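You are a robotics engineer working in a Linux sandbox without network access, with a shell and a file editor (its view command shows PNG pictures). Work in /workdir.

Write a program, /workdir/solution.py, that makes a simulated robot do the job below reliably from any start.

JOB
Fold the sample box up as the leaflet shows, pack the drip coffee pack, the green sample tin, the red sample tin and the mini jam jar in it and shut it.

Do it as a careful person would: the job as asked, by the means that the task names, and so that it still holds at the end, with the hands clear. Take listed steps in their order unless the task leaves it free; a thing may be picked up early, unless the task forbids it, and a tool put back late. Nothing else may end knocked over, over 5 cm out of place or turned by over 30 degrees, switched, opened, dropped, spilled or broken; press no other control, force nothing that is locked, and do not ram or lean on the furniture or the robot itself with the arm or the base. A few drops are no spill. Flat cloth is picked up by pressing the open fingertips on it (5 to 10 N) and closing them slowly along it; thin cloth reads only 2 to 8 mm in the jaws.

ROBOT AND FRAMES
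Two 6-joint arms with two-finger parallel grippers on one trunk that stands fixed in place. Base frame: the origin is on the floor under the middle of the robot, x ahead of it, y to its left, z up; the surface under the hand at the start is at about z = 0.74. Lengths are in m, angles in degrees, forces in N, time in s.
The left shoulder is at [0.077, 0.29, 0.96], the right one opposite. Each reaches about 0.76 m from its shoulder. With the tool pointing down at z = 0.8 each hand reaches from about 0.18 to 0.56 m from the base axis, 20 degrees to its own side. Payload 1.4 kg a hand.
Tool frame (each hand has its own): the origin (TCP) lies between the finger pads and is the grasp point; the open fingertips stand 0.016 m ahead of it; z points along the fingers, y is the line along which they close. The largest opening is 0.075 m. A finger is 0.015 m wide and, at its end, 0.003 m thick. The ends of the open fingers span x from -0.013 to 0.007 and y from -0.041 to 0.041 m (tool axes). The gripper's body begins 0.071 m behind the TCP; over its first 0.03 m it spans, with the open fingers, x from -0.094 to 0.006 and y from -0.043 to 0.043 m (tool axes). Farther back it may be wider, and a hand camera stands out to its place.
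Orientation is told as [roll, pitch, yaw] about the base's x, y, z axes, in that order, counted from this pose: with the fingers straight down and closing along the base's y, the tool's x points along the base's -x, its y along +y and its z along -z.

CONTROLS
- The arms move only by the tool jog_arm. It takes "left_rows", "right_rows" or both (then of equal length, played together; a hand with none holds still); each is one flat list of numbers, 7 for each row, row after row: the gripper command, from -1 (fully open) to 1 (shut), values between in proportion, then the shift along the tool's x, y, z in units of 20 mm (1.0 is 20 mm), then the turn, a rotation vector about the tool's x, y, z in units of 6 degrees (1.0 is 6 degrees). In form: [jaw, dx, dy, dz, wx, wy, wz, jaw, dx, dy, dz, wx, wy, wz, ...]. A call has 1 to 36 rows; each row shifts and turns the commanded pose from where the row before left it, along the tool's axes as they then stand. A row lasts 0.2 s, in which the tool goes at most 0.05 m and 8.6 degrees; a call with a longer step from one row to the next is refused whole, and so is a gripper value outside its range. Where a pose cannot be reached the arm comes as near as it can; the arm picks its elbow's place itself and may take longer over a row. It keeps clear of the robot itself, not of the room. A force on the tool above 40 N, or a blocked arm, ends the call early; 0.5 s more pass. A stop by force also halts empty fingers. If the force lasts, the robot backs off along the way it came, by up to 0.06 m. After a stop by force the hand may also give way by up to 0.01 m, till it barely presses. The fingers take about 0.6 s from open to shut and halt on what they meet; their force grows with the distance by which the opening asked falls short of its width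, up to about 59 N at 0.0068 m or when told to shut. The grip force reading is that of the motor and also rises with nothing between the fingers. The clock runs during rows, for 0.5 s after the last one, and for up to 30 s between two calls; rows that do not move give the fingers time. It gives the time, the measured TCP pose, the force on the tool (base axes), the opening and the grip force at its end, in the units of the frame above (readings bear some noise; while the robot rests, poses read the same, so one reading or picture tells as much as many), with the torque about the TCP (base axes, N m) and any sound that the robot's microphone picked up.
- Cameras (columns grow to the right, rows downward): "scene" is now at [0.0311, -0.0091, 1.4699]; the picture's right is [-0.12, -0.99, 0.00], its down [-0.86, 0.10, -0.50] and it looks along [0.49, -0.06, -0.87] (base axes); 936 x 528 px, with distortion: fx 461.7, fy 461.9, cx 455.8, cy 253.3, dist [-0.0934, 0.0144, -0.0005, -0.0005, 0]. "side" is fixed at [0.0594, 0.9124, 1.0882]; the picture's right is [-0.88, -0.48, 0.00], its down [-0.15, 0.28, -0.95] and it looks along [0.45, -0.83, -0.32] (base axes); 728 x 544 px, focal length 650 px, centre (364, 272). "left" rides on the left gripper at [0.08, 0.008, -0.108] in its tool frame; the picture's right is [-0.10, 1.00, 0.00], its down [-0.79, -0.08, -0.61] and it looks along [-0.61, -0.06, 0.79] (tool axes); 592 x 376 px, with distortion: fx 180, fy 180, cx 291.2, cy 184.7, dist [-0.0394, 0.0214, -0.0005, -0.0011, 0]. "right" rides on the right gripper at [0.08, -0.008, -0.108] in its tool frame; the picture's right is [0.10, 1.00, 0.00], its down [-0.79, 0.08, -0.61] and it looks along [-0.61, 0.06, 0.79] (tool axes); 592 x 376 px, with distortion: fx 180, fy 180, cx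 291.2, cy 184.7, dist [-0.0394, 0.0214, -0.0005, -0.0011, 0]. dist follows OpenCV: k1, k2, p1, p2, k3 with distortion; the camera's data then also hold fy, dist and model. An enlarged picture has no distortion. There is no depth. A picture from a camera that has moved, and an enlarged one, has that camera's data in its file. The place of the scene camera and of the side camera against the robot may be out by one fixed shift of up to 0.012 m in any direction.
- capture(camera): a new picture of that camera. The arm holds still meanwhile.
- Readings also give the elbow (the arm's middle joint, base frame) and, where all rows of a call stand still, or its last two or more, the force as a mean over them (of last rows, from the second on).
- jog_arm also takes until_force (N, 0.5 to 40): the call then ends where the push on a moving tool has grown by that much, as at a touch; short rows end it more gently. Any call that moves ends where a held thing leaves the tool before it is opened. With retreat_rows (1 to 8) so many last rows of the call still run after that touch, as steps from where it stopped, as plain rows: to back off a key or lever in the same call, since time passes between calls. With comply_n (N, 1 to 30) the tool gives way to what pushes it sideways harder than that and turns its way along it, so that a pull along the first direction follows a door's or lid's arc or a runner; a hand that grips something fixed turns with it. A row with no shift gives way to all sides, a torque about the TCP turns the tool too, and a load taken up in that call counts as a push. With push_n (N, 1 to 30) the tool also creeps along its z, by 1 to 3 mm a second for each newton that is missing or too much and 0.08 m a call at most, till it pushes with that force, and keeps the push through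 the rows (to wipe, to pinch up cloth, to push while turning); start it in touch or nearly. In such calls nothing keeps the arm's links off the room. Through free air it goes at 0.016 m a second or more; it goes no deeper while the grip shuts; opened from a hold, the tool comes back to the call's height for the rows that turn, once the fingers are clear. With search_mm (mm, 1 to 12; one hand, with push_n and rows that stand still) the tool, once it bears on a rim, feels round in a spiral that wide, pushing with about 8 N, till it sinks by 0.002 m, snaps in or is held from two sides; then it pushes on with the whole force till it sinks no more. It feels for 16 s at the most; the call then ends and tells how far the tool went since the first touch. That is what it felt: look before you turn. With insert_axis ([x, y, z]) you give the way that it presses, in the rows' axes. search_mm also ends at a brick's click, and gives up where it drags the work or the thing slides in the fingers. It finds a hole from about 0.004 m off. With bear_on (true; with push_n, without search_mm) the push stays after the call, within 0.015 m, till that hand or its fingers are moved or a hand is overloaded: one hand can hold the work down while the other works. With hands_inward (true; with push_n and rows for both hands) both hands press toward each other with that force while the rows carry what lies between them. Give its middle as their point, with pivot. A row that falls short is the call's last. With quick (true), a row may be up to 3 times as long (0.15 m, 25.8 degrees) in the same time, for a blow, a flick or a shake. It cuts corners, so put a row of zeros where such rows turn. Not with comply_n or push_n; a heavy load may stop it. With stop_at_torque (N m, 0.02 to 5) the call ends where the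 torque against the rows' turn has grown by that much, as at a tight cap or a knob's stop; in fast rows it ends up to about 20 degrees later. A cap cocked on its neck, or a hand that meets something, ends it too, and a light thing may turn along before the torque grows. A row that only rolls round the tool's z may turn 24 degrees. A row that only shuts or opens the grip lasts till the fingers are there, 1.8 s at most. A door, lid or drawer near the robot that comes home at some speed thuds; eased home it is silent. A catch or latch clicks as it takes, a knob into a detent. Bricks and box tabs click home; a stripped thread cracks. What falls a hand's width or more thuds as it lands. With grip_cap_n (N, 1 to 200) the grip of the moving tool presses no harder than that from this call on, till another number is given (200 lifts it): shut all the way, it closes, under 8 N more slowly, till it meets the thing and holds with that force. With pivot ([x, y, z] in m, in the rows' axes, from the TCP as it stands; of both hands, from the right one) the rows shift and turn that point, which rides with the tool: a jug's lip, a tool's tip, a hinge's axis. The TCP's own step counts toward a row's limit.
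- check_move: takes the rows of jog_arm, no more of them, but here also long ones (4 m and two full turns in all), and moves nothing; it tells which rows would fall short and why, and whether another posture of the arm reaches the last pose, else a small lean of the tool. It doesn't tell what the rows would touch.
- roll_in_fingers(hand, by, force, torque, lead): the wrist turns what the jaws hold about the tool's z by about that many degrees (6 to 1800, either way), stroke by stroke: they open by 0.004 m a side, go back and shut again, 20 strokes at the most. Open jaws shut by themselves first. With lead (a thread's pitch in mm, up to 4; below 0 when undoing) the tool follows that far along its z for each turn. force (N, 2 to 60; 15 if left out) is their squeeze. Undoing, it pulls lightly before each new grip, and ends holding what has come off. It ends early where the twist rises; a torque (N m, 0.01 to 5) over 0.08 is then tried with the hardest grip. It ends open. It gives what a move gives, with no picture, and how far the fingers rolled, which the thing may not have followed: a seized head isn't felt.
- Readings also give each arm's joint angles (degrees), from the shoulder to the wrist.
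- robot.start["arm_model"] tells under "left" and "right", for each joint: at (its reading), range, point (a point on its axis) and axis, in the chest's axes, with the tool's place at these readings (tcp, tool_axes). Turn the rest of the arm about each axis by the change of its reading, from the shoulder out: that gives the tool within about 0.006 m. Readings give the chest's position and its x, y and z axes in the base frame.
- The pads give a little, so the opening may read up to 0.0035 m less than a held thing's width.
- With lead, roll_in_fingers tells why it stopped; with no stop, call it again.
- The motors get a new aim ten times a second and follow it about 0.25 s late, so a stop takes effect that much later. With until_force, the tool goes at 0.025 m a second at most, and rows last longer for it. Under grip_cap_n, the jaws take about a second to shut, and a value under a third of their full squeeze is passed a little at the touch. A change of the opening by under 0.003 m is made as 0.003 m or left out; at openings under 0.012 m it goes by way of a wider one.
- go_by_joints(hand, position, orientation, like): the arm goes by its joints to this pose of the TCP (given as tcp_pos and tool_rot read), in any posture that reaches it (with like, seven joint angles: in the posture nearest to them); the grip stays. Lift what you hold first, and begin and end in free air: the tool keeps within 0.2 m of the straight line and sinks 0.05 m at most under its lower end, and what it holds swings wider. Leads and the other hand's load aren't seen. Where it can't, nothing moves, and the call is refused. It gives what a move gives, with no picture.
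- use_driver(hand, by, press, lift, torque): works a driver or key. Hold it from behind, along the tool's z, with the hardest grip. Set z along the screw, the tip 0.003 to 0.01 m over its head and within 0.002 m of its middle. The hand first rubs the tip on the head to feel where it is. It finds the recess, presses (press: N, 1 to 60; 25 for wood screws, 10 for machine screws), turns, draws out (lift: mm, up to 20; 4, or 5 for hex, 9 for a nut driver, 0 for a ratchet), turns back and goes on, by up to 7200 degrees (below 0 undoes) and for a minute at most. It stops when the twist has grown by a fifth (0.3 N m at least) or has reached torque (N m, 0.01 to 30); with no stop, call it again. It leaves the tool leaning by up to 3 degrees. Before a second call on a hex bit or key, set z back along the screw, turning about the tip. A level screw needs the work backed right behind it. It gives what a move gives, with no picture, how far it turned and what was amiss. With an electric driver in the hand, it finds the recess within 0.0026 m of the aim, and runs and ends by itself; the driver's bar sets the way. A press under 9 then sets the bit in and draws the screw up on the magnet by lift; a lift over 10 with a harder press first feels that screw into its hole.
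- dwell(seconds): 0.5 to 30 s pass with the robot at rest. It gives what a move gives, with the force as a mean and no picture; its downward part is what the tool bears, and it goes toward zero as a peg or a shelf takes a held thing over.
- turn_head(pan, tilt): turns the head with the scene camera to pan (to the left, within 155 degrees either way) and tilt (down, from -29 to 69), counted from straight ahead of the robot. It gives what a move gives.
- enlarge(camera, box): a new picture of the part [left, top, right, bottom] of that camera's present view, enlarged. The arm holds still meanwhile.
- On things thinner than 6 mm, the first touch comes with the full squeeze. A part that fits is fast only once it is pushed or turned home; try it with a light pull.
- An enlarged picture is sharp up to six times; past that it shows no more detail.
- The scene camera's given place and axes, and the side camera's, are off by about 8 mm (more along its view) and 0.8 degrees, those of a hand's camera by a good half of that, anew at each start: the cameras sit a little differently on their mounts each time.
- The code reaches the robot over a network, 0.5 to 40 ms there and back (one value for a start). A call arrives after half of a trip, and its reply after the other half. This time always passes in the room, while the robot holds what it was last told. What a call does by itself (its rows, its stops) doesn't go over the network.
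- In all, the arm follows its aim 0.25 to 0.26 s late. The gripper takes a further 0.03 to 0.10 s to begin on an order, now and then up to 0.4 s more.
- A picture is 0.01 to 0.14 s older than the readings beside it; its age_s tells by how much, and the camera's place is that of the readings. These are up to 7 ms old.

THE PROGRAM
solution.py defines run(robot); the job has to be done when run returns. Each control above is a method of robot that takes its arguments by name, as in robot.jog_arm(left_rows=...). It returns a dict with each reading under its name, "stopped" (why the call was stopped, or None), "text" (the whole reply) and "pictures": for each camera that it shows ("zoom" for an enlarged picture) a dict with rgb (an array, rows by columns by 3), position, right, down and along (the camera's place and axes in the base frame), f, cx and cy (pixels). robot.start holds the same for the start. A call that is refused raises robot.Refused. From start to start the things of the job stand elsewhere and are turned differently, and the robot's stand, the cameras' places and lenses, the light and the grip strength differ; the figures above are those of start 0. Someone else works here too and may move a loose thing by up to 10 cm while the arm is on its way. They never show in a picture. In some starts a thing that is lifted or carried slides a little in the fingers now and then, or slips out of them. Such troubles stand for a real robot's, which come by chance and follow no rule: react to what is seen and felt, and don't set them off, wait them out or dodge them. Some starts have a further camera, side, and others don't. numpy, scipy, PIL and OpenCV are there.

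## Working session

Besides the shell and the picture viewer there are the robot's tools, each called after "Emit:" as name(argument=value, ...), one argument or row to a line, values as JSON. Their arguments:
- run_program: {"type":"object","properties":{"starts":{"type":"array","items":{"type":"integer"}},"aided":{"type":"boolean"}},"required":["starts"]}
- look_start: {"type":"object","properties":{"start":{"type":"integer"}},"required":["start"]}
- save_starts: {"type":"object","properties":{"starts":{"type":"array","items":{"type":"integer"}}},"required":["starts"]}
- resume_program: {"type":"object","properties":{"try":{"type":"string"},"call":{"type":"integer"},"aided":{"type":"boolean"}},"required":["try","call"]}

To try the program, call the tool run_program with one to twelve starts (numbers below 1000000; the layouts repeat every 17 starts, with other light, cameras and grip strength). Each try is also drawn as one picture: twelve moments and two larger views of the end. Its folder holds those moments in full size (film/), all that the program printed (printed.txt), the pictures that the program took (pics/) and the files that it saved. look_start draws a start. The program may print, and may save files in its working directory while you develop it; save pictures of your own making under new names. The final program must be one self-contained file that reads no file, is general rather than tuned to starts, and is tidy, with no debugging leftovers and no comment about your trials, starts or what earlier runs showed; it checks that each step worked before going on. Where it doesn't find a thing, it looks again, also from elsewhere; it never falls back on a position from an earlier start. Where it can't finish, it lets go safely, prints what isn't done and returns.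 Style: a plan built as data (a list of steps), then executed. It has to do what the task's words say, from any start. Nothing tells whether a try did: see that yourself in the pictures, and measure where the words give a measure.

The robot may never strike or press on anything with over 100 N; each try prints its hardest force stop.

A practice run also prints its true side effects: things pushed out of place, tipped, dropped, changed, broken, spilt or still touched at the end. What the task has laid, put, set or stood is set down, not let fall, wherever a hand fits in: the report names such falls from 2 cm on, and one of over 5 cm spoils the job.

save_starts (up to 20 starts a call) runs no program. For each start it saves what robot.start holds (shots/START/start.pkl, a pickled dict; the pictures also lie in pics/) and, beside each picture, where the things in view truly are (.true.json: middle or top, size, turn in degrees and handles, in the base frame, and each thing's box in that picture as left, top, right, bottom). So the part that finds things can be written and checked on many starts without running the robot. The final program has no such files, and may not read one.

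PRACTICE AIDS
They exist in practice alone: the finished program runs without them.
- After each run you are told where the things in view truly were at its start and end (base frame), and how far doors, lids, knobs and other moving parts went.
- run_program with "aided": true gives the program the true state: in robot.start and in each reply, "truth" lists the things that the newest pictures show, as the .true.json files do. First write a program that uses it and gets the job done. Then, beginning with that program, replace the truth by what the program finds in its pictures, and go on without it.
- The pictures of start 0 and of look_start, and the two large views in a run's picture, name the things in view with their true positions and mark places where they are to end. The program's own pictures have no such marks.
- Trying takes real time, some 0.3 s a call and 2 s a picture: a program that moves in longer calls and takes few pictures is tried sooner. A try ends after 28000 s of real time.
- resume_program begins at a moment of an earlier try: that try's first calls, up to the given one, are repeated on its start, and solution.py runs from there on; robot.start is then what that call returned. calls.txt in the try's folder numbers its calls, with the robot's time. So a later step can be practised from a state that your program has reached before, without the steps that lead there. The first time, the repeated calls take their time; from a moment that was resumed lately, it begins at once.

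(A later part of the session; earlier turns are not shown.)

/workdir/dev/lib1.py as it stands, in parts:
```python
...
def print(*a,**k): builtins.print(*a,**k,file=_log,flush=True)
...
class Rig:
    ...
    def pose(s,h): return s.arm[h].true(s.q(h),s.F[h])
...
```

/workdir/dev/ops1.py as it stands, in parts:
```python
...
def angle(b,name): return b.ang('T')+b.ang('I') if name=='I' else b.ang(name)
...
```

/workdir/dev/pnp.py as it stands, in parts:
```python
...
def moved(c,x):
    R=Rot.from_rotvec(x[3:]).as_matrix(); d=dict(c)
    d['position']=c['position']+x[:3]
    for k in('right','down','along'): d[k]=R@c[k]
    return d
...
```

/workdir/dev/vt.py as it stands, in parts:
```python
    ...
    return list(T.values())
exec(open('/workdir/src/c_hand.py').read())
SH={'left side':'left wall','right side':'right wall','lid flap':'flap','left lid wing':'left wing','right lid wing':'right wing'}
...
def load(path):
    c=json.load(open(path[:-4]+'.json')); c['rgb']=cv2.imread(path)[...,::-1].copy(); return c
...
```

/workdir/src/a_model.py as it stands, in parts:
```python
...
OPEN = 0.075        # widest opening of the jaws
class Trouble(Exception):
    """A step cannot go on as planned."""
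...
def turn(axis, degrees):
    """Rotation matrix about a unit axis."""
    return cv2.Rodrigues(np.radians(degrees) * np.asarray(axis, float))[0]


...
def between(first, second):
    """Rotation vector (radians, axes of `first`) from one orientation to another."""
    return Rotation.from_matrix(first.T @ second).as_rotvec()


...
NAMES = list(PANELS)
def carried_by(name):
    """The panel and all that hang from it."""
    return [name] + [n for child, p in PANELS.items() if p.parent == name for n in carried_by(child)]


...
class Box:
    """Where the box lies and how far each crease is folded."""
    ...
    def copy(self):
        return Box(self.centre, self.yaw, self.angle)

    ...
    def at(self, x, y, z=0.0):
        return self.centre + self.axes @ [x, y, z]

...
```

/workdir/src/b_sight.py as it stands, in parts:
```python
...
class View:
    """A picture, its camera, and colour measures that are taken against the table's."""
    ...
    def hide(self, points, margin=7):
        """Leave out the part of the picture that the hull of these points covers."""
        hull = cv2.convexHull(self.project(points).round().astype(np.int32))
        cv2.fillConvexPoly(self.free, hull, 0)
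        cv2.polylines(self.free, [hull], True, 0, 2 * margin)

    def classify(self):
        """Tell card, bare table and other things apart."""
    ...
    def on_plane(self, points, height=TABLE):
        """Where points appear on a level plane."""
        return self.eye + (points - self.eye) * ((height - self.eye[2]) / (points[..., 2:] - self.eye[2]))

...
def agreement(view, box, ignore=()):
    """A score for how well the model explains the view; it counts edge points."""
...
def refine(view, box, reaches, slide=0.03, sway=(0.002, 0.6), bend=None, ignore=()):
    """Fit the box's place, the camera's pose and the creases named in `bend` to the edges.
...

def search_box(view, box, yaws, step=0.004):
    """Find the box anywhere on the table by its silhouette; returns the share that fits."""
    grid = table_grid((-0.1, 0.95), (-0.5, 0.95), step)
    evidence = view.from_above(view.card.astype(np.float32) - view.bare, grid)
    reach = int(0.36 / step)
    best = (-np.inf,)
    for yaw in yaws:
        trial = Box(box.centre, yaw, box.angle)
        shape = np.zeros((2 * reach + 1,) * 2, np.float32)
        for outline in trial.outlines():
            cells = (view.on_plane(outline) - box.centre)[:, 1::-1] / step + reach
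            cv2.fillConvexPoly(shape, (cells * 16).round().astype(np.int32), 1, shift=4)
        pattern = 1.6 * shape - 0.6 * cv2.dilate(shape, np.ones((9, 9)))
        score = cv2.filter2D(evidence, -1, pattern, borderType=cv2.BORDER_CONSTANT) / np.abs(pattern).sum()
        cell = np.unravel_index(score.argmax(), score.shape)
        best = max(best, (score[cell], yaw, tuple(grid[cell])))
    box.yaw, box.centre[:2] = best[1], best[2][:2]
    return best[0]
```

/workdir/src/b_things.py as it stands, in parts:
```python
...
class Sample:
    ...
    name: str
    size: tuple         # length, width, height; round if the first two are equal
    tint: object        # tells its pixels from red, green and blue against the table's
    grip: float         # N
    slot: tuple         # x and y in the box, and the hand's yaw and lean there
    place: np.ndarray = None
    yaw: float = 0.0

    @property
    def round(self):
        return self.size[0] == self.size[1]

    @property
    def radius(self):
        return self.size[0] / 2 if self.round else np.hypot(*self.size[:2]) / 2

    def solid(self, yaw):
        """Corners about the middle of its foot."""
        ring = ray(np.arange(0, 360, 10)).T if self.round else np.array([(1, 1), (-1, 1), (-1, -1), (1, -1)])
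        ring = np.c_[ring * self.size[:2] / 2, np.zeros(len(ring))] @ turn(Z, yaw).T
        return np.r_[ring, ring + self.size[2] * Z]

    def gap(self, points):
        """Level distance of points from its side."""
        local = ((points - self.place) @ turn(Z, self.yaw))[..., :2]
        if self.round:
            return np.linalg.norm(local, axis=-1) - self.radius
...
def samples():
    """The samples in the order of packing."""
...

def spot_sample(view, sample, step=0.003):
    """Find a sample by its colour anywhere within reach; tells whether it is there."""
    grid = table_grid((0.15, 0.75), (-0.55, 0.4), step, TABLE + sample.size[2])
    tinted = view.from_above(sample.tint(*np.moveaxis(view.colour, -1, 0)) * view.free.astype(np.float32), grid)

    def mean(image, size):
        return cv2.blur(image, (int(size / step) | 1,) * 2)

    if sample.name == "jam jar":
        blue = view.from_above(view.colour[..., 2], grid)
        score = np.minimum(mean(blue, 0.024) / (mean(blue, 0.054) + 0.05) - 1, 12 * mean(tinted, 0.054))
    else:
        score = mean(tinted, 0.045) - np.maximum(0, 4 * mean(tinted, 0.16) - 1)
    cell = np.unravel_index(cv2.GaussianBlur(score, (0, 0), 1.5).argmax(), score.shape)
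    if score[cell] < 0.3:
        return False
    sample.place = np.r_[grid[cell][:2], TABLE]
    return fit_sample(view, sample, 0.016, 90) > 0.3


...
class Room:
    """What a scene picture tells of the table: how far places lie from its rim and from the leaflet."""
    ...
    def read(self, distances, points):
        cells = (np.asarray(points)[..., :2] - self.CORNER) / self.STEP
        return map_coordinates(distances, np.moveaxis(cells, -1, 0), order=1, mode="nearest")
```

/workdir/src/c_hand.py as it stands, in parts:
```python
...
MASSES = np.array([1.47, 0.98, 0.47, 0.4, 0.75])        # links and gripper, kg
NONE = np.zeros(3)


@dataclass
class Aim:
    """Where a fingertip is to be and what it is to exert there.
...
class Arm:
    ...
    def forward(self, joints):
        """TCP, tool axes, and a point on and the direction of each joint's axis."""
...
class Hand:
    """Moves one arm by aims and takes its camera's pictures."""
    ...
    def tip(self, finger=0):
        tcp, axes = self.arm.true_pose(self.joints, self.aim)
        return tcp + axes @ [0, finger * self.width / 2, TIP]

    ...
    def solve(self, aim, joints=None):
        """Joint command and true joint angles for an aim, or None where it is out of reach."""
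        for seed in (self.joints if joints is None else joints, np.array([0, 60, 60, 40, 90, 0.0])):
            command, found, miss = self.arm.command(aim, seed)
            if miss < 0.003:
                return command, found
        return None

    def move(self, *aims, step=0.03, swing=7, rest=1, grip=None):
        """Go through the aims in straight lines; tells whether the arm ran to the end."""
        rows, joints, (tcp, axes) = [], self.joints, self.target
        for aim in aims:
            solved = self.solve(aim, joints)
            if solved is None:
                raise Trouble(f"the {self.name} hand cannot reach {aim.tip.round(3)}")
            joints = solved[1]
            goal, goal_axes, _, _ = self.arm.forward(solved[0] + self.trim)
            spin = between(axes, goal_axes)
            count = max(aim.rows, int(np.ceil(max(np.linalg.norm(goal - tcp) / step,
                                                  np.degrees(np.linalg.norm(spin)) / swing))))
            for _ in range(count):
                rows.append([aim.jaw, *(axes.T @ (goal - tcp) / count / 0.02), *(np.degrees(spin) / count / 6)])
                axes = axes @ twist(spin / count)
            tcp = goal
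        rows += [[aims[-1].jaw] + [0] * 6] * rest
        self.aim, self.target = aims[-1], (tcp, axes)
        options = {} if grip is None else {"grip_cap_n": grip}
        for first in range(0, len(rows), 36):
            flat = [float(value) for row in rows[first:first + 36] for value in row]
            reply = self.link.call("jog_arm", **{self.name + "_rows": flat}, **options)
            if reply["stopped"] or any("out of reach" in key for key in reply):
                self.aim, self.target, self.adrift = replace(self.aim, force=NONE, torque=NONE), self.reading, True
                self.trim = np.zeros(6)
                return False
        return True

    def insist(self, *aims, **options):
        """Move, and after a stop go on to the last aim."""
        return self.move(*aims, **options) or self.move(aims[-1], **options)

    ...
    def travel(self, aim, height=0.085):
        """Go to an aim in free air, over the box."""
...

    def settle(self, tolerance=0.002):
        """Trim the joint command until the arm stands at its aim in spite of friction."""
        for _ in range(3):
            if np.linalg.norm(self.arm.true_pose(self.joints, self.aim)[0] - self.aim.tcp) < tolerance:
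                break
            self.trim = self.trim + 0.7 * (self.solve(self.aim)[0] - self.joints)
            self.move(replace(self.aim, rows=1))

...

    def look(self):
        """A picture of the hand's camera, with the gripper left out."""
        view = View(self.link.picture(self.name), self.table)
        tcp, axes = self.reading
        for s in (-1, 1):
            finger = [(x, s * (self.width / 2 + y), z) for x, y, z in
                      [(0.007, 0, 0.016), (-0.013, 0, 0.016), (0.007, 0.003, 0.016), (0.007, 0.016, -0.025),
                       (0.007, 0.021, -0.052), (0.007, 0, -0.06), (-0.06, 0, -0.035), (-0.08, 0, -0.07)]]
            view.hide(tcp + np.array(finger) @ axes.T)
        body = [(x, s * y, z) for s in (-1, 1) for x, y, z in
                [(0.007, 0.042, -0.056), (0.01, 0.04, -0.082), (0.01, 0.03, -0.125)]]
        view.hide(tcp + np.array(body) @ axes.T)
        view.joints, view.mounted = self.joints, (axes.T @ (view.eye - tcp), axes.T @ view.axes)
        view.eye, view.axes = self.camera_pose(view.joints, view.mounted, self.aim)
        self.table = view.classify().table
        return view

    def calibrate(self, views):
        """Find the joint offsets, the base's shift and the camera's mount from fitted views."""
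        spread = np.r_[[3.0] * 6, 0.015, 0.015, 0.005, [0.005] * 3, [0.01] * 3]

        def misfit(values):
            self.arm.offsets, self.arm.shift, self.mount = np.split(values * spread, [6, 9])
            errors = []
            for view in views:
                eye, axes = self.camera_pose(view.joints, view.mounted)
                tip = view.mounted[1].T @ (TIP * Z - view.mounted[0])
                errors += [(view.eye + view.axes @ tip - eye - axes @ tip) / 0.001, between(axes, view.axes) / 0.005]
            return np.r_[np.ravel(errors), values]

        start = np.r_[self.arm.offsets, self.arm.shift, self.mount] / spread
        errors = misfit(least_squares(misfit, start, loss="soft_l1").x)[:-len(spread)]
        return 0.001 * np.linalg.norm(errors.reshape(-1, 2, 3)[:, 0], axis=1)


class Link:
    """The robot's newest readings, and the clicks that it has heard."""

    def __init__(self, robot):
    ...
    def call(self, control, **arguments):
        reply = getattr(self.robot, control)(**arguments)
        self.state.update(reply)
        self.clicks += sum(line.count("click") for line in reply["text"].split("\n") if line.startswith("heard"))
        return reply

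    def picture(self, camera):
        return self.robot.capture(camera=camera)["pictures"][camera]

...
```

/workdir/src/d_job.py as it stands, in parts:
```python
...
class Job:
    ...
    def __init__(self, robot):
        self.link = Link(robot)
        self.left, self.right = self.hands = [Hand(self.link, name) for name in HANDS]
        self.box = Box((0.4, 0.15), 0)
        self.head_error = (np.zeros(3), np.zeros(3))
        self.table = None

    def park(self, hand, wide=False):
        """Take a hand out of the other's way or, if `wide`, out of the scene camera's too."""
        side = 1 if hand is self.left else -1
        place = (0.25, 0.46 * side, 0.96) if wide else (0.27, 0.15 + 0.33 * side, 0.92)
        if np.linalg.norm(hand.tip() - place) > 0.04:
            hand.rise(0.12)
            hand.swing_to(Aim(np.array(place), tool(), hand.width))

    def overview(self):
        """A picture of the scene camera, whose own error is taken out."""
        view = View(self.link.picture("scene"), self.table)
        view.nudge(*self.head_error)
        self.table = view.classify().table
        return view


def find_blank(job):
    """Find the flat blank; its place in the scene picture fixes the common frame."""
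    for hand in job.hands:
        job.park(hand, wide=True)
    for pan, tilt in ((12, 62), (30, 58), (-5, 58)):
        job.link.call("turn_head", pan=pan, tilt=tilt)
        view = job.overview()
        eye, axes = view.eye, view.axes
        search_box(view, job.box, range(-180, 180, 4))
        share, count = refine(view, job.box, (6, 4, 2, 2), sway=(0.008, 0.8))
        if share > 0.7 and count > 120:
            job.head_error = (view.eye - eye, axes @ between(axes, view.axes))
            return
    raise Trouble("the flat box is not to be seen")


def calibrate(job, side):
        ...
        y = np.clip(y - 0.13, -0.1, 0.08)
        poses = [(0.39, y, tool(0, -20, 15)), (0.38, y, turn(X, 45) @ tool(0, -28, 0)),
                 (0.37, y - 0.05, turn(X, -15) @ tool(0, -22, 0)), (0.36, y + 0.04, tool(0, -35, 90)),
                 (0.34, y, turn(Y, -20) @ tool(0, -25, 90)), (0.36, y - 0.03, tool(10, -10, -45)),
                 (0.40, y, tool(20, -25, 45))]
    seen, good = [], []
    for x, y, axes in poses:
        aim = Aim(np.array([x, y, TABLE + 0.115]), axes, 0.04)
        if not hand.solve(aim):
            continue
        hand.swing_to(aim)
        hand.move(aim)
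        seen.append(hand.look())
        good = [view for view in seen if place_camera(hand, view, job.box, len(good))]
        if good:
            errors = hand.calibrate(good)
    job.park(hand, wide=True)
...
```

View /workdir/m.png

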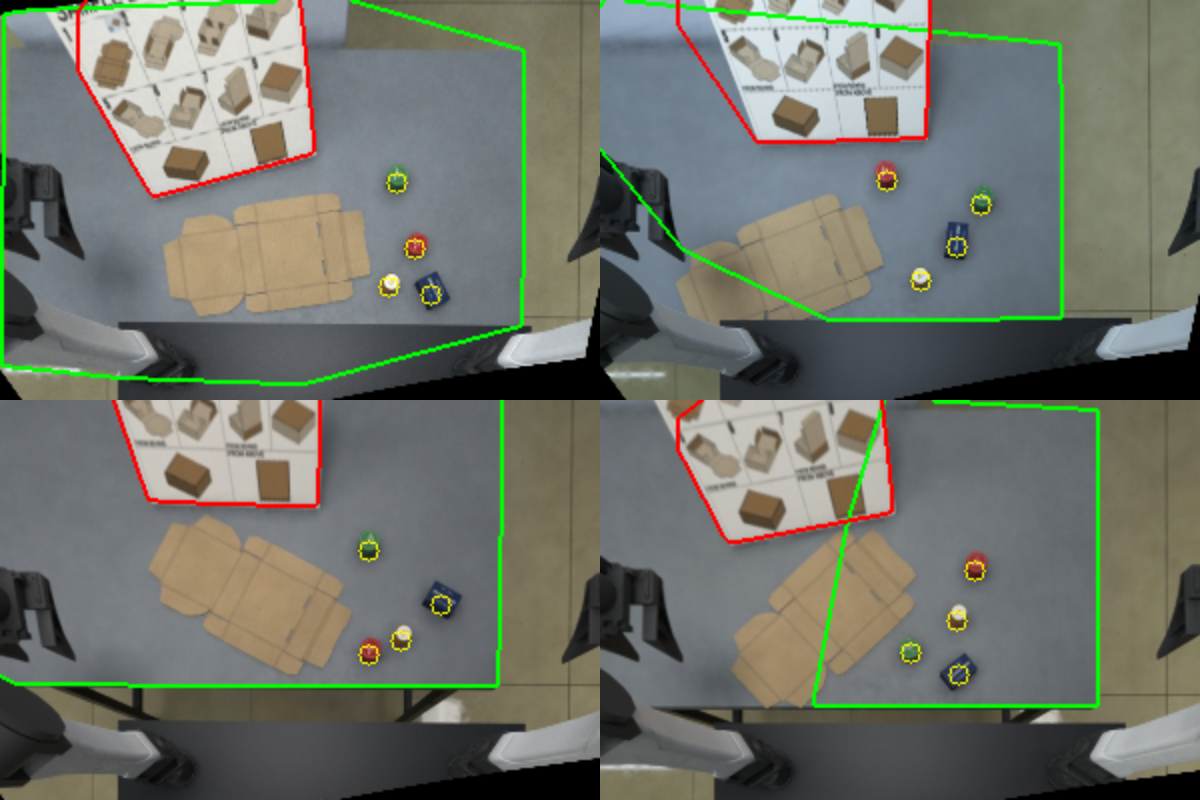

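```bash
cd /workdir; python3 - <<'E'
s=open('src/c_hand.py').read()
s=s.replace('''    @property
    def jaw(self):
        return float(np.clip(1 - 2 * (self.width - self.squeeze) / OPEN, -1, 1))
''','''    @property
    def jaw(self):
        return float(np.clip(1 - 2 * (self.width - self.squeeze) / OPEN, -1, 1))

    def but(self, **changes):
        return replace(self, **changes)

    def raised(self, height):
        """The same pose higher up, and exerting nothing."""
        return Aim(self.tip + height * Z, self.axes, self.width, self.finger, squeeze=self.squeeze)
''')
s=s.replace('''    def move(self, *aims, step=0.03''','''    def can(self, *aims):
        """Whether the arm has room for these aims, within its joints' range and clear of its deck."""
        for aim in aims:
            x, _, z = (aim.tcp + BULK @ aim.axes.T).T
            solved = None if ((x < DECK[0]) & (z < DECK[1])).any() else self.solve(aim)
            if solved is None or (np.abs(solved[0] - self.arm.range.mean(1)) > np.ptp(self.arm.range, axis=1) / 2 - 1).any():
                return False
        return True

    def move(self, *aims, step=0.03''')
s=s.replace('''NONE = np.zeros(3)
''','''NONE = np.zeros(3)
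DECK = (0.185, 0.865)                                   # the hands stay ahead of or above the robot's deck
BULK = np.array([(0.08, 0, -0.108)] + [(x, y, -0.071) for x in (0.006, -0.094) for y in (-0.043, 0.043)])
''')
old=s[s.index('    def look(self):'):s.index('        view.joints, view.mounted')]
s=s.replace(old,'''    def parts(self, tcp, axes):
        """Corner points of the two fingers and of the body's front at a pose."""
        finger = np.array([(7, 0, 16), (-13, 0, 16), (7, 3, 16), (7, 16, -25), (7, 21, -52), (7, 0, -60),
                           (-60, 0, -35), (-80, 0, -70)]) / 1000 + self.width / 2 * Y
        body = np.array([(7, 42, -56), (10, 40, -82), (10, 30, -125), (-94, 43, -71)]) / 1000
        return [tcp + part @ axes.T for part in (finger, finger * [1, -1, 1], np.r_[body, body * [1, -1, 1]])]

    def look(self):
        """A picture of the hand's camera, with the gripper left out."""
        view = View(self.link.picture(self.name), self.table)
        tcp, axes = self.reading
        for part in self.parts(tcp, axes):
            view.hide(part)
''')
s=s.replace('''    def settle(self, tolerance=0.002):''','''    def follow(self, aims, offset=NONE, tolerance=0.004, most=0.03, tries=3, grip=None):
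        """Go through aims under load, carrying along an offset that makes up for the arm's lag."""
        for aim in aims:
            for _ in range(tries):
                self.insist(aim.but(tip=aim.tip + offset), rest=0, step=0.02, grip=grip)
                error = aim.tip - self.tip(aim.finger)
                offset = offset + 0.85 * error
                offset = offset * min(1, most / np.linalg.norm(offset))
                if np.linalg.norm(error) < tolerance:
                    break
        return offset

    def settle(self, tolerance=0.002):''')
open('src/c_hand.py','w').write(s)

s=open('src/b_sight.py').read()
s=s.replace('''def search_box(view, box, yaws, step=0.004):
    """Find the box anywhere on the table by its silhouette; returns the share that fits."""''','''def search_box(view, box, yaws, reach=1.0, step=0.004):
    """Find the box by its silhouette, within `reach` of where it was thought to be."""''')
s=s.replace('''    reach = int(0.36 / step)
    best = (-np.inf,)''','''    distance = np.linalg.norm((grid - box.centre)[..., :2], axis=-1)
    half = int(0.36 / step)
    best = (-np.inf,)''')
s=s.replace("shape = np.zeros((2 * reach + 1,) * 2, np.float32)","shape = np.zeros((2 * half + 1,) * 2, np.float32)").replace("[:, 1::-1] / step + reach","[:, 1::-1] / step + half")
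s=s.replace('''        cell = np.unravel_index(score.argmax(), score.shape)
        best = max(best, (score[cell], yaw, tuple(grid[cell])))
    box.yaw, box.centre[:2] = best[1], best[2][:2]
    return best[0]
''','''        score -= 0.1 * distance + (distance > reach)
        cell = np.unravel_index(score.argmax(), score.shape)
        best = max(best, (score[cell], yaw, tuple(grid[cell])))
    box.yaw, box.centre[:2] = best[1], best[2][:2]


def fit_box(view, box, unsure, reach=0.05):
    """The box as a view shows it, or None.  `unsure` gives the range of each crease that may have moved."""
    loose = [n for name in unsure for n in carried_by(name)]
    bend = {name: 8 if name in unsure else 2 for name in NAMES[1:] if name in unsure or box.angle[name] > 20}
    eye, axes, fits = view.eye, view.axes, []
    for widely in (False, True):
        trial, view.eye, view.axes = box.copy(), eye, axes
        if widely:
            search_box(view, trial, box.yaw + np.arange(-1, 1.01, 0.1) * min(600 * reach, 50), reach)
        refine(view, trial, (14, 10, 6, 4, 3), ignore=loose)
        for name in 2 * list(unsure):
            angles = np.arange(*unsure[name], 4.0)
            scores = [agreement(view, Box(trial.centre, trial.yaw, {**trial.angle, name: a})) for a in angles]
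            trial.angle[name] = angles[np.argmax(scores)]
        share, count = refine(view, trial, (4, 3, 2, 2), bend=bend)
        if share > 0.7 and count > 30:
            fits.append((share * count, widely, trial, view.eye, view.axes))
            if share > 0.85:
                break
    _, _, found, view.eye, view.axes = max(fits, default=(0, 0, None, eye, axes))
    return found
''')
open('src/b_sight.py','w').write(s)

s=open('src/b_things.py').read()
s=s.replace('''def spot_sample(view, sample, step=0.003):
    """Find a sample by its colour anywhere within reach; tells whether it is there."""''','''def spot_sample(view, sample, room, step=0.003):
    """Find a sample by its colour anywhere on the table; tells whether it is there."""''')
s=s.replace('''    cell = np.unravel_index(cv2.GaussianBlur(score, (0, 0), 1.5).argmax(), score.shape)''','''    score *= room.read(room.from_leaflet, view.on_plane(grid)) > 0
    cell = np.unravel_index(cv2.GaussianBlur(score, (0, 0), 1.5).argmax(), score.shape)''')
open('src/b_things.py','w').write(s)

s=open('src/d_job.py').read()
s=s.replace('''        self.head_error = (np.zeros(3), np.zeros(3))
        self.table = None
''','''        self.samples = samples()
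        self.head_error = (NONE, NONE)
        self.table = self.room = None
''')
s=s.replace('''        self.table = view.classify().table
        return view
''','''        self.table = view.classify().table
        return view

    def stand_back(self):
        """A picture of the scene camera with both hands out of its way."""
        for hand in self.hands:
            self.park(hand, wide=True)
        return self.overview()

    def watch(self, hand, pose, **unsure):
        """Bring a hand to the aim `pose(box)` and measure the box and the `unsure` creases from there."""
        unsure = {name.replace("_", " "): span for name, span in unsure.items()}
        for attempt in range(4):
            hand.travel(pose(self.box).raised(0.02 * (attempt % 2)))
            found = fit_box(hand.look(), self.box, unsure, 0.05 if attempt == 0 else 0.12)
            if found:
                shifted = np.linalg.norm(pose(found).tip - pose(self.box).tip) > 0.03
                self.box = found
                if not shifted:
                    return
            elif attempt == 1:
                self.box = fit_box(self.stand_back(), self.box, unsure, 0.3) or self.box
        raise Trouble("the box is lost from sight")
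''')
s=s.replace('''    for hand in job.hands:
        job.park(hand, wide=True)
    for pan, tilt in ((12, 62), (30, 58), (-5, 58)):
        job.link.call("turn_head", pan=pan, tilt=tilt)
        view = job.overview()''','''    for pan, tilt in ((8, 62), (25, 58), (-5, 58)):
        job.link.call("turn_head", pan=pan, tilt=tilt)
        view = job.stand_back()''')
s=s.replace('''            job.head_error = (view.eye - eye, axes @ between(axes, view.axes))
''','''            job.head_error = (view.eye - eye, axes @ between(axes, view.axes))
            job.room = Room(view)
''')
s=s.replace("if not hand.solve(aim):","if not hand.can(aim):")
open('src/d_job.py','w').write(s)
E
cat > /tmp/t.py <<'E'
exec(open('/workdir/dev/vt.py').read())
st=pickle.load(open('shots/12/start.pkl','rb'))
class Rb: start=st
L=Link(Rb); left=Hand(L,'left'); right=Hand(L,'right'); print(left.arm.range.tolist())
def axes(box,out,roll,lean):
    f=np.sign(sum(out)); u=box.axes@[*out,0]; y=f*u
    return turn(np.cross(u,Z),roll)@np.c_[np.cross(y,-Z),y,-Z]@turn(Y,lean),f,u
for name,y,x0 in (('L',0,-0.0865),('LW',0.205,-0.0815)):
  for lean in (0,-15,15):
    for yaw in (-15,0,12):
      out=[]
      for cy in (0.06,0.12,0.17):
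        ok=None
        for cx in np.arange(0.30,0.46,0.005):
            b=Box((cx,cy),yaw); aims=[]
            for d,roll,N in ((0.02,-2,24),(0.02,40,22),(0.045,40,22),(0.045,0,0)):
                R,f,u=axes(b,(-1,0),roll,lean); aims.append(Aim(b.at(x0+d,y),R,0.075 if roll<5 else 0.05,-f,-N*Z))
            if left.can(*aims): ok=round(cx,3); break
        out.append(ok)
      print(name,lean,yaw,out,left.solve(aims[1])[0])
E
python3 /tmp/t.py | sed 's/np.float64//g'
```

```text
[[-148.0, 173.0], [-88.0, 118.0], [2.0, 175.0], [-88.0, 88.0], [2.0, 178.0], [-118.0, 118.0]]
L 0 -15 [None, (0.355), (0.355)] [ 29.9  54.4  96.5  51.7  78.6 -82.3]
L 0 0 [(0.335), (0.335), (0.335)] [ 29.6  51.9 100.7  47.1  72.5 -70.3]
L 0 12 [(0.335), (0.335), (0.335)] [ 27.9  51.6 100.7  45.1  68.9 -61.2]
L -15 -15 [(0.35), (0.35), (0.35)] [ 22.5  51.8 100.4  50.5  72.1 -87.1]
L -15 0 [(0.34), (0.34), (0.34)] [ 21.7  48.4 106.2  44.6  66.7 -74.4]
L -15 12 [(0.34), (0.34), (0.34)] [ 20.7  46.3 109.6  40.   63.4 -63.4]
L 15 -15 [None, (0.36), (0.36)] [ 36.9  58.6  92.3  53.3  85.3 -78. ]
L 15 0 [None, (0.335), (0.335)] [ 36.7  57.8  93.2  50.8  78.5 -66.9]
L 15 12 [None, (0.33), (0.33)] [ 34.7  58.6  91.4  50.2  74.2 -59.1]
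LW 0 -15 [(0.3), (0.3), (0.365)] [  -2.4   58.3   90.2   58.5   93.5 -107.4]
LW 0 0 [(0.33), (0.33), (0.33)] [ -5.8  46.  112.9  45.2  88.1 -98.3]
LW 0 12 [(0.375), (0.375), (0.375)] [ -6.3  47.6 109.6  45.8  82.7 -89.5]Traceback (most recent call last):
  File "/tmp/t.py", line 20, in <module>
    print(name,lean,yaw,out,left.solve(aims[1])[0])
                            ~~~~~~~~~~~~~~~~~~~^^^
TypeError: 'NoneType' object is not subscriptable
```

```bash
cd /workdir; grep -l "out of reach\|keep" runs/0*/log.txt | head -40 | tr '\n' ' '; grep -h -B1 -A1 '!!' runs/070_start12/log.txt runs/071_start12/log.txt | cut -c1-220 | head -30; cat >> /tmp/t.py <<'E'
E
python3 - <<'E'
exec(open('/workdir/dev/vt.py').read())
st=pickle.load(open('/workdir/shots/12/start.pkl','rb'))
class Rb: start=st
L=Link(Rb); left=Hand(L,'left')
def axes(box,out,roll,lean):
    f=np.sign(sum(out)); u=box.axes@[*out,0]; y=f*u
    return turn(np.cross(u,Z),roll)@np.c_[np.cross(y,-Z),y,-Z]@turn(Y,lean),f,u
for name,y,x0,lean in (('L',0,-0.0865,-15),('L',0,-0.0865,0),('LW',0.205,-0.0815,0),('R',0,0.0865,0),('RW',0.205,0.0815,0)):
    b=Box((0.40,0.14),0); s=np.sign(x0)
    for d,roll,N in ((0.02,-2,24),(0.02,20,22),(0.02,40,22),(0.045,40,22),(0.045,40,15)):
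        R,f,u=axes(b,(s,0),roll,lean); a=Aim(b.at(x0-s*d,y),R,0.075 if roll<5 else 0.05,-f,-N*Z); c=left.solve(a)
        p,Rc,_,_=left.arm.forward(c[0]); print(name,lean,d,roll,N,a.tcp*1000,(p-a.tcp)*1000,c[0],(p+BULK@Rc.T)[:,0].min().round(3))
E
```

```text
runs/010_start4/log.txt runs/011_start4/log.txt runs/020_start16/log.txt runs/021_start12/log.txt runs/025_start12/log.txt runs/026_start12/log.txt 348 shut 74 [-26.2   2. ] [42.6 -1. ] 24 68.8 4.8 box 0.401 0.174 y1 t0 RW=0
   !! stopped in row 13 (left hand): the arm was blocked (hand on something outside); the commanded pose i
352 roll 71 61 [-27.1   4.9] [14.  39.1] 2 53.4 0.1 box 0.402 0.174 y1 t0 RW=6
--
362 shut 73 [-27.8   1.5] [42.6 -1.2] 23 70.4 9.7 box 0.401 0.173 y2 t0 RW=7
   !! stopped in row 13 (left hand): the arm was blocked; the commanded pose is now the measured one
366 roll 79 58 [-24.4   5.5] [13.8 38.2] 4 50.2 0.0 box 0.397 0.171 y3 t0 RW=34
--
376 shut 73 [-35.7   2.9] [37.9  4. ] 23 73.6 8.9 box 0.396 0.171 y3 t0 RW=34
   !! stopped in row 14 (left hand): the arm was blocked (hand on something outside); the commanded pose i
379 roll 115 40 [-32.2   7.6] [-7.6 28.4] 2 32.2 0.4 box 0.388 0.166 y8 t0 RW=79
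--
412 shut 67 [-21.1   2.2] [44.4 -0.4] 21 65.6 12.6 box 0.384 0.163 y10 t0 LW=0
   !! row 1 (row 1: the arm would meet the robot's body; short by 0.006 m and 3.0 degrees)
413 roll 64 58 [-17.6   0.8] [48.   0.3] 20 65.6 12.8 box 0.384 0.163 y10 t0 LW=2
   !! row 10 (row 10: the arm would meet the robot's body; short by 0.01 m and 4.0 degrees)
416 off [-14.   -2.1] [59.3 13. ] 28 74.8 0.0 box 0.384 0.163 y10 t0 LW=2
jump left [-3.6  0.4 -1.7] [ 0.1  0.6  0.   0.3  0.4 -0.1]
   !! row 5 (row 5: the arm would meet the robot's body; short by 0.004 m and 1.0 degrees)
419 LW press 28 [-23.2   1. ] [51.5 -1.1] 24 74.8 0.2 box 0.384 0.163 y10 t0 LW=2
   !! row 1 (row 1: the arm would meet the robot's body; short by 0.011 m and 2.0 degrees)
420 shut 67 [-22.3   1.3] [45.3 -1.1] 23 67.6 1.5 box 0.383 0.163 y10 t0 LW=2
   !! row 1 (row 1: the arm would meet the robot's body; short by 0.012 m and 3.0 degrees)
421 roll 66 58 [-20.9   0.9] [44.1 -1.1] 21 65.0 14.2 box 0.383 0.163 y10 t0 LW=2
   !! row 10 (row 10: the arm would meet the robot's body; short by 0.006 m and 3.0 degrees)
423 off [-17.1  -2. ] [56.5  9.7] 31 74.6 0.1 box 0.383 0.163 y10 t0 LW=2
jump left [-4.4  0.1 -2.6] [ 0.2  1.  -0.2  0.7  0.4 -0. ]
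   !! row 5 (row 5: the arm would meet the robot's body; short by 0.009 m and 2.0 degrees)
428 LW press 28 [-22.3   0.5] [52.2 -1.7] 28 74.6 0.0 box 0.383 0.163 y10 t0 LW=2
   !! row 1 (row 1: the arm would meet the robot's body; short by 0.009 m and 2.0 degrees)
L -15 0.02 -2 24 [295.5 144.1 755.6] [-72.4  37.  -24.2] [ 34.1  26.7 140.   19.3  75.6 -53.4] 0.197
L -15 0.02 20 22 [315.3 144.1 764.6] [ -0.5  10.3 -35.2] [ 26.3  41.8 111.5  38.1  70.7 -64.4] 0.296
L -15 0.02 40 22 [324.3 144.1 769.4] [ 43.1  -1.6 -66.6] [ 22.5  60.5  83.9  56.3  66.4 -73.7] 0.361
L -15 0.045 40 22 [349.3 144.1 769.4] [ 41.5  -0.8 -71.5] [ 21.3  65.7  74.   61.7  66.8 -74.9] 0.385
L -15 0.045 40 15 [349.3 144.1 769.4] [ 28.   -0.6 -48.9] [ 21.3  64.1  73.6  67.6  65.3 -73.9] 0.376
L 0 0.02 -2 24 [295.5 140.  756.2] [-51.5   9.2 -29.3] [ 41.7  33.5 129.   24.6  82.  -48.1] 0.215
L 0 0.02 20 22 [315.5 140.  765.1] [  8.5 -12.1 -42.3] [ 33.2  47.6 102.1  43.   77.1 -60.5] 0.302
L 0 0.02 40 22 [324.6 140.  769.8] [ 46.7 -21.4 -74.6] [ 28.8  65.8  74.5  61.2  72.9 -71. ] 0.357
L 0 0.045 40 22 [349.6 140.  769.8] [ 44.9 -20.1 -79.3] [ 27.2  71.5  63.8  67.1  73.5 -72.3] 0.381
L 0 0.045 40 15 [349.6 140.  769.8] [ 30.2 -13.5 -54.6] [ 27.2  69.8  63.4  73.8  73.3 -71.1] 0.375
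LW 0 0.02 -2 24 [300.5 345.  756.2] [-71.4 -19.5 -20.8] [ -0.2  22.2 147.7  22.6  83.4 -90. ] 0.202
LW 0 0.02 20 22 [320.5 345.  765.1] [  7.6 -16.7 -34.8] [ -0.2  39.  117.7  40.4  84.4 -92.2] 0.307
LW 0 0.02 40 22 [329.6 345.  769.8] [ 50.4 -13.6 -67.3] [ -0.1  57.3  91.5  56.3  85.4 -94. ] 0.369
LW 0 0.045 40 22 [354.6 345.  769.8] [ 47.3 -13.6 -71.7] [ -0.1  62.2  82.3  61.2  85.4 -94. ] 0.392
LW 0 0.045 40 15 [354.6 345.  769.8] [ 31.4  -9.2 -49.5] [ -0.1  60.7  82.   67.6  86.9 -92.7] 0.384
R 0 0.02 -2 24 [504.5 140.  756.2] [-12.5  -4.8 -72.3] [ 24.4  71.   61.2  50.5  85.9 -65.8] 0.454
R 0 0.02 20 22 [484.5 140.  765.1] [-72.1  15.2 -66.4] [ 29.1  50.1 102.9  23.9  92.1 -60.4] 0.365
R 0 0.02 40 22 [475.4 140.  769.8] [-99.2  32.3 -84. ] [ 33.5  45.1 124.6  -1.2 100.6 -59.2] 0.314
R 0 0.045 40 22 [450.4 140.  769.8] [-93.3  32.1 -77.4] [ 35.8  42.2 129.7  -3.9 101.6 -57.2] 0.294
R 0 0.045 40 15 [450.4 140.  769.8] [-59.7  19.7 -56.1] [ 35.8  40.2 128.5  -8.1 105.  -58.5] 0.32
RW 0 0.02 -2 24 [499.5 345.  756.2] [-16.8 -19.4 -62.2] [ -0.1  58.8  84.2  41.4  83.4 -90.3] 0.445
RW 0 0.02 20 22 [479.5 345.  765.1] [-87.8 -16.8 -60.3] [ -0.1  40.2 121.3  16.6  84.3 -88.1] 0.346
RW 0 0.02 40 22 [470.4 345.  769.8] [-130.9  -13.9  -84.9] [ -0.2  37.3 143.4 -11.3  85.3 -86.2] 0.284
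RW 0 0.045 40 22 [445.4 345.  769.8] [-127.2  -13.9  -79.2] [ -0.2  34.4 149.3 -14.9  85.3 -86.3] 0.262
RW 0 0.045 40 15 [445.4 345.  769.8] [-81.8  -9.4 -60. ] [ -0.2  32.5 148.1 -21.3  86.8 -87.5] 0.298
```

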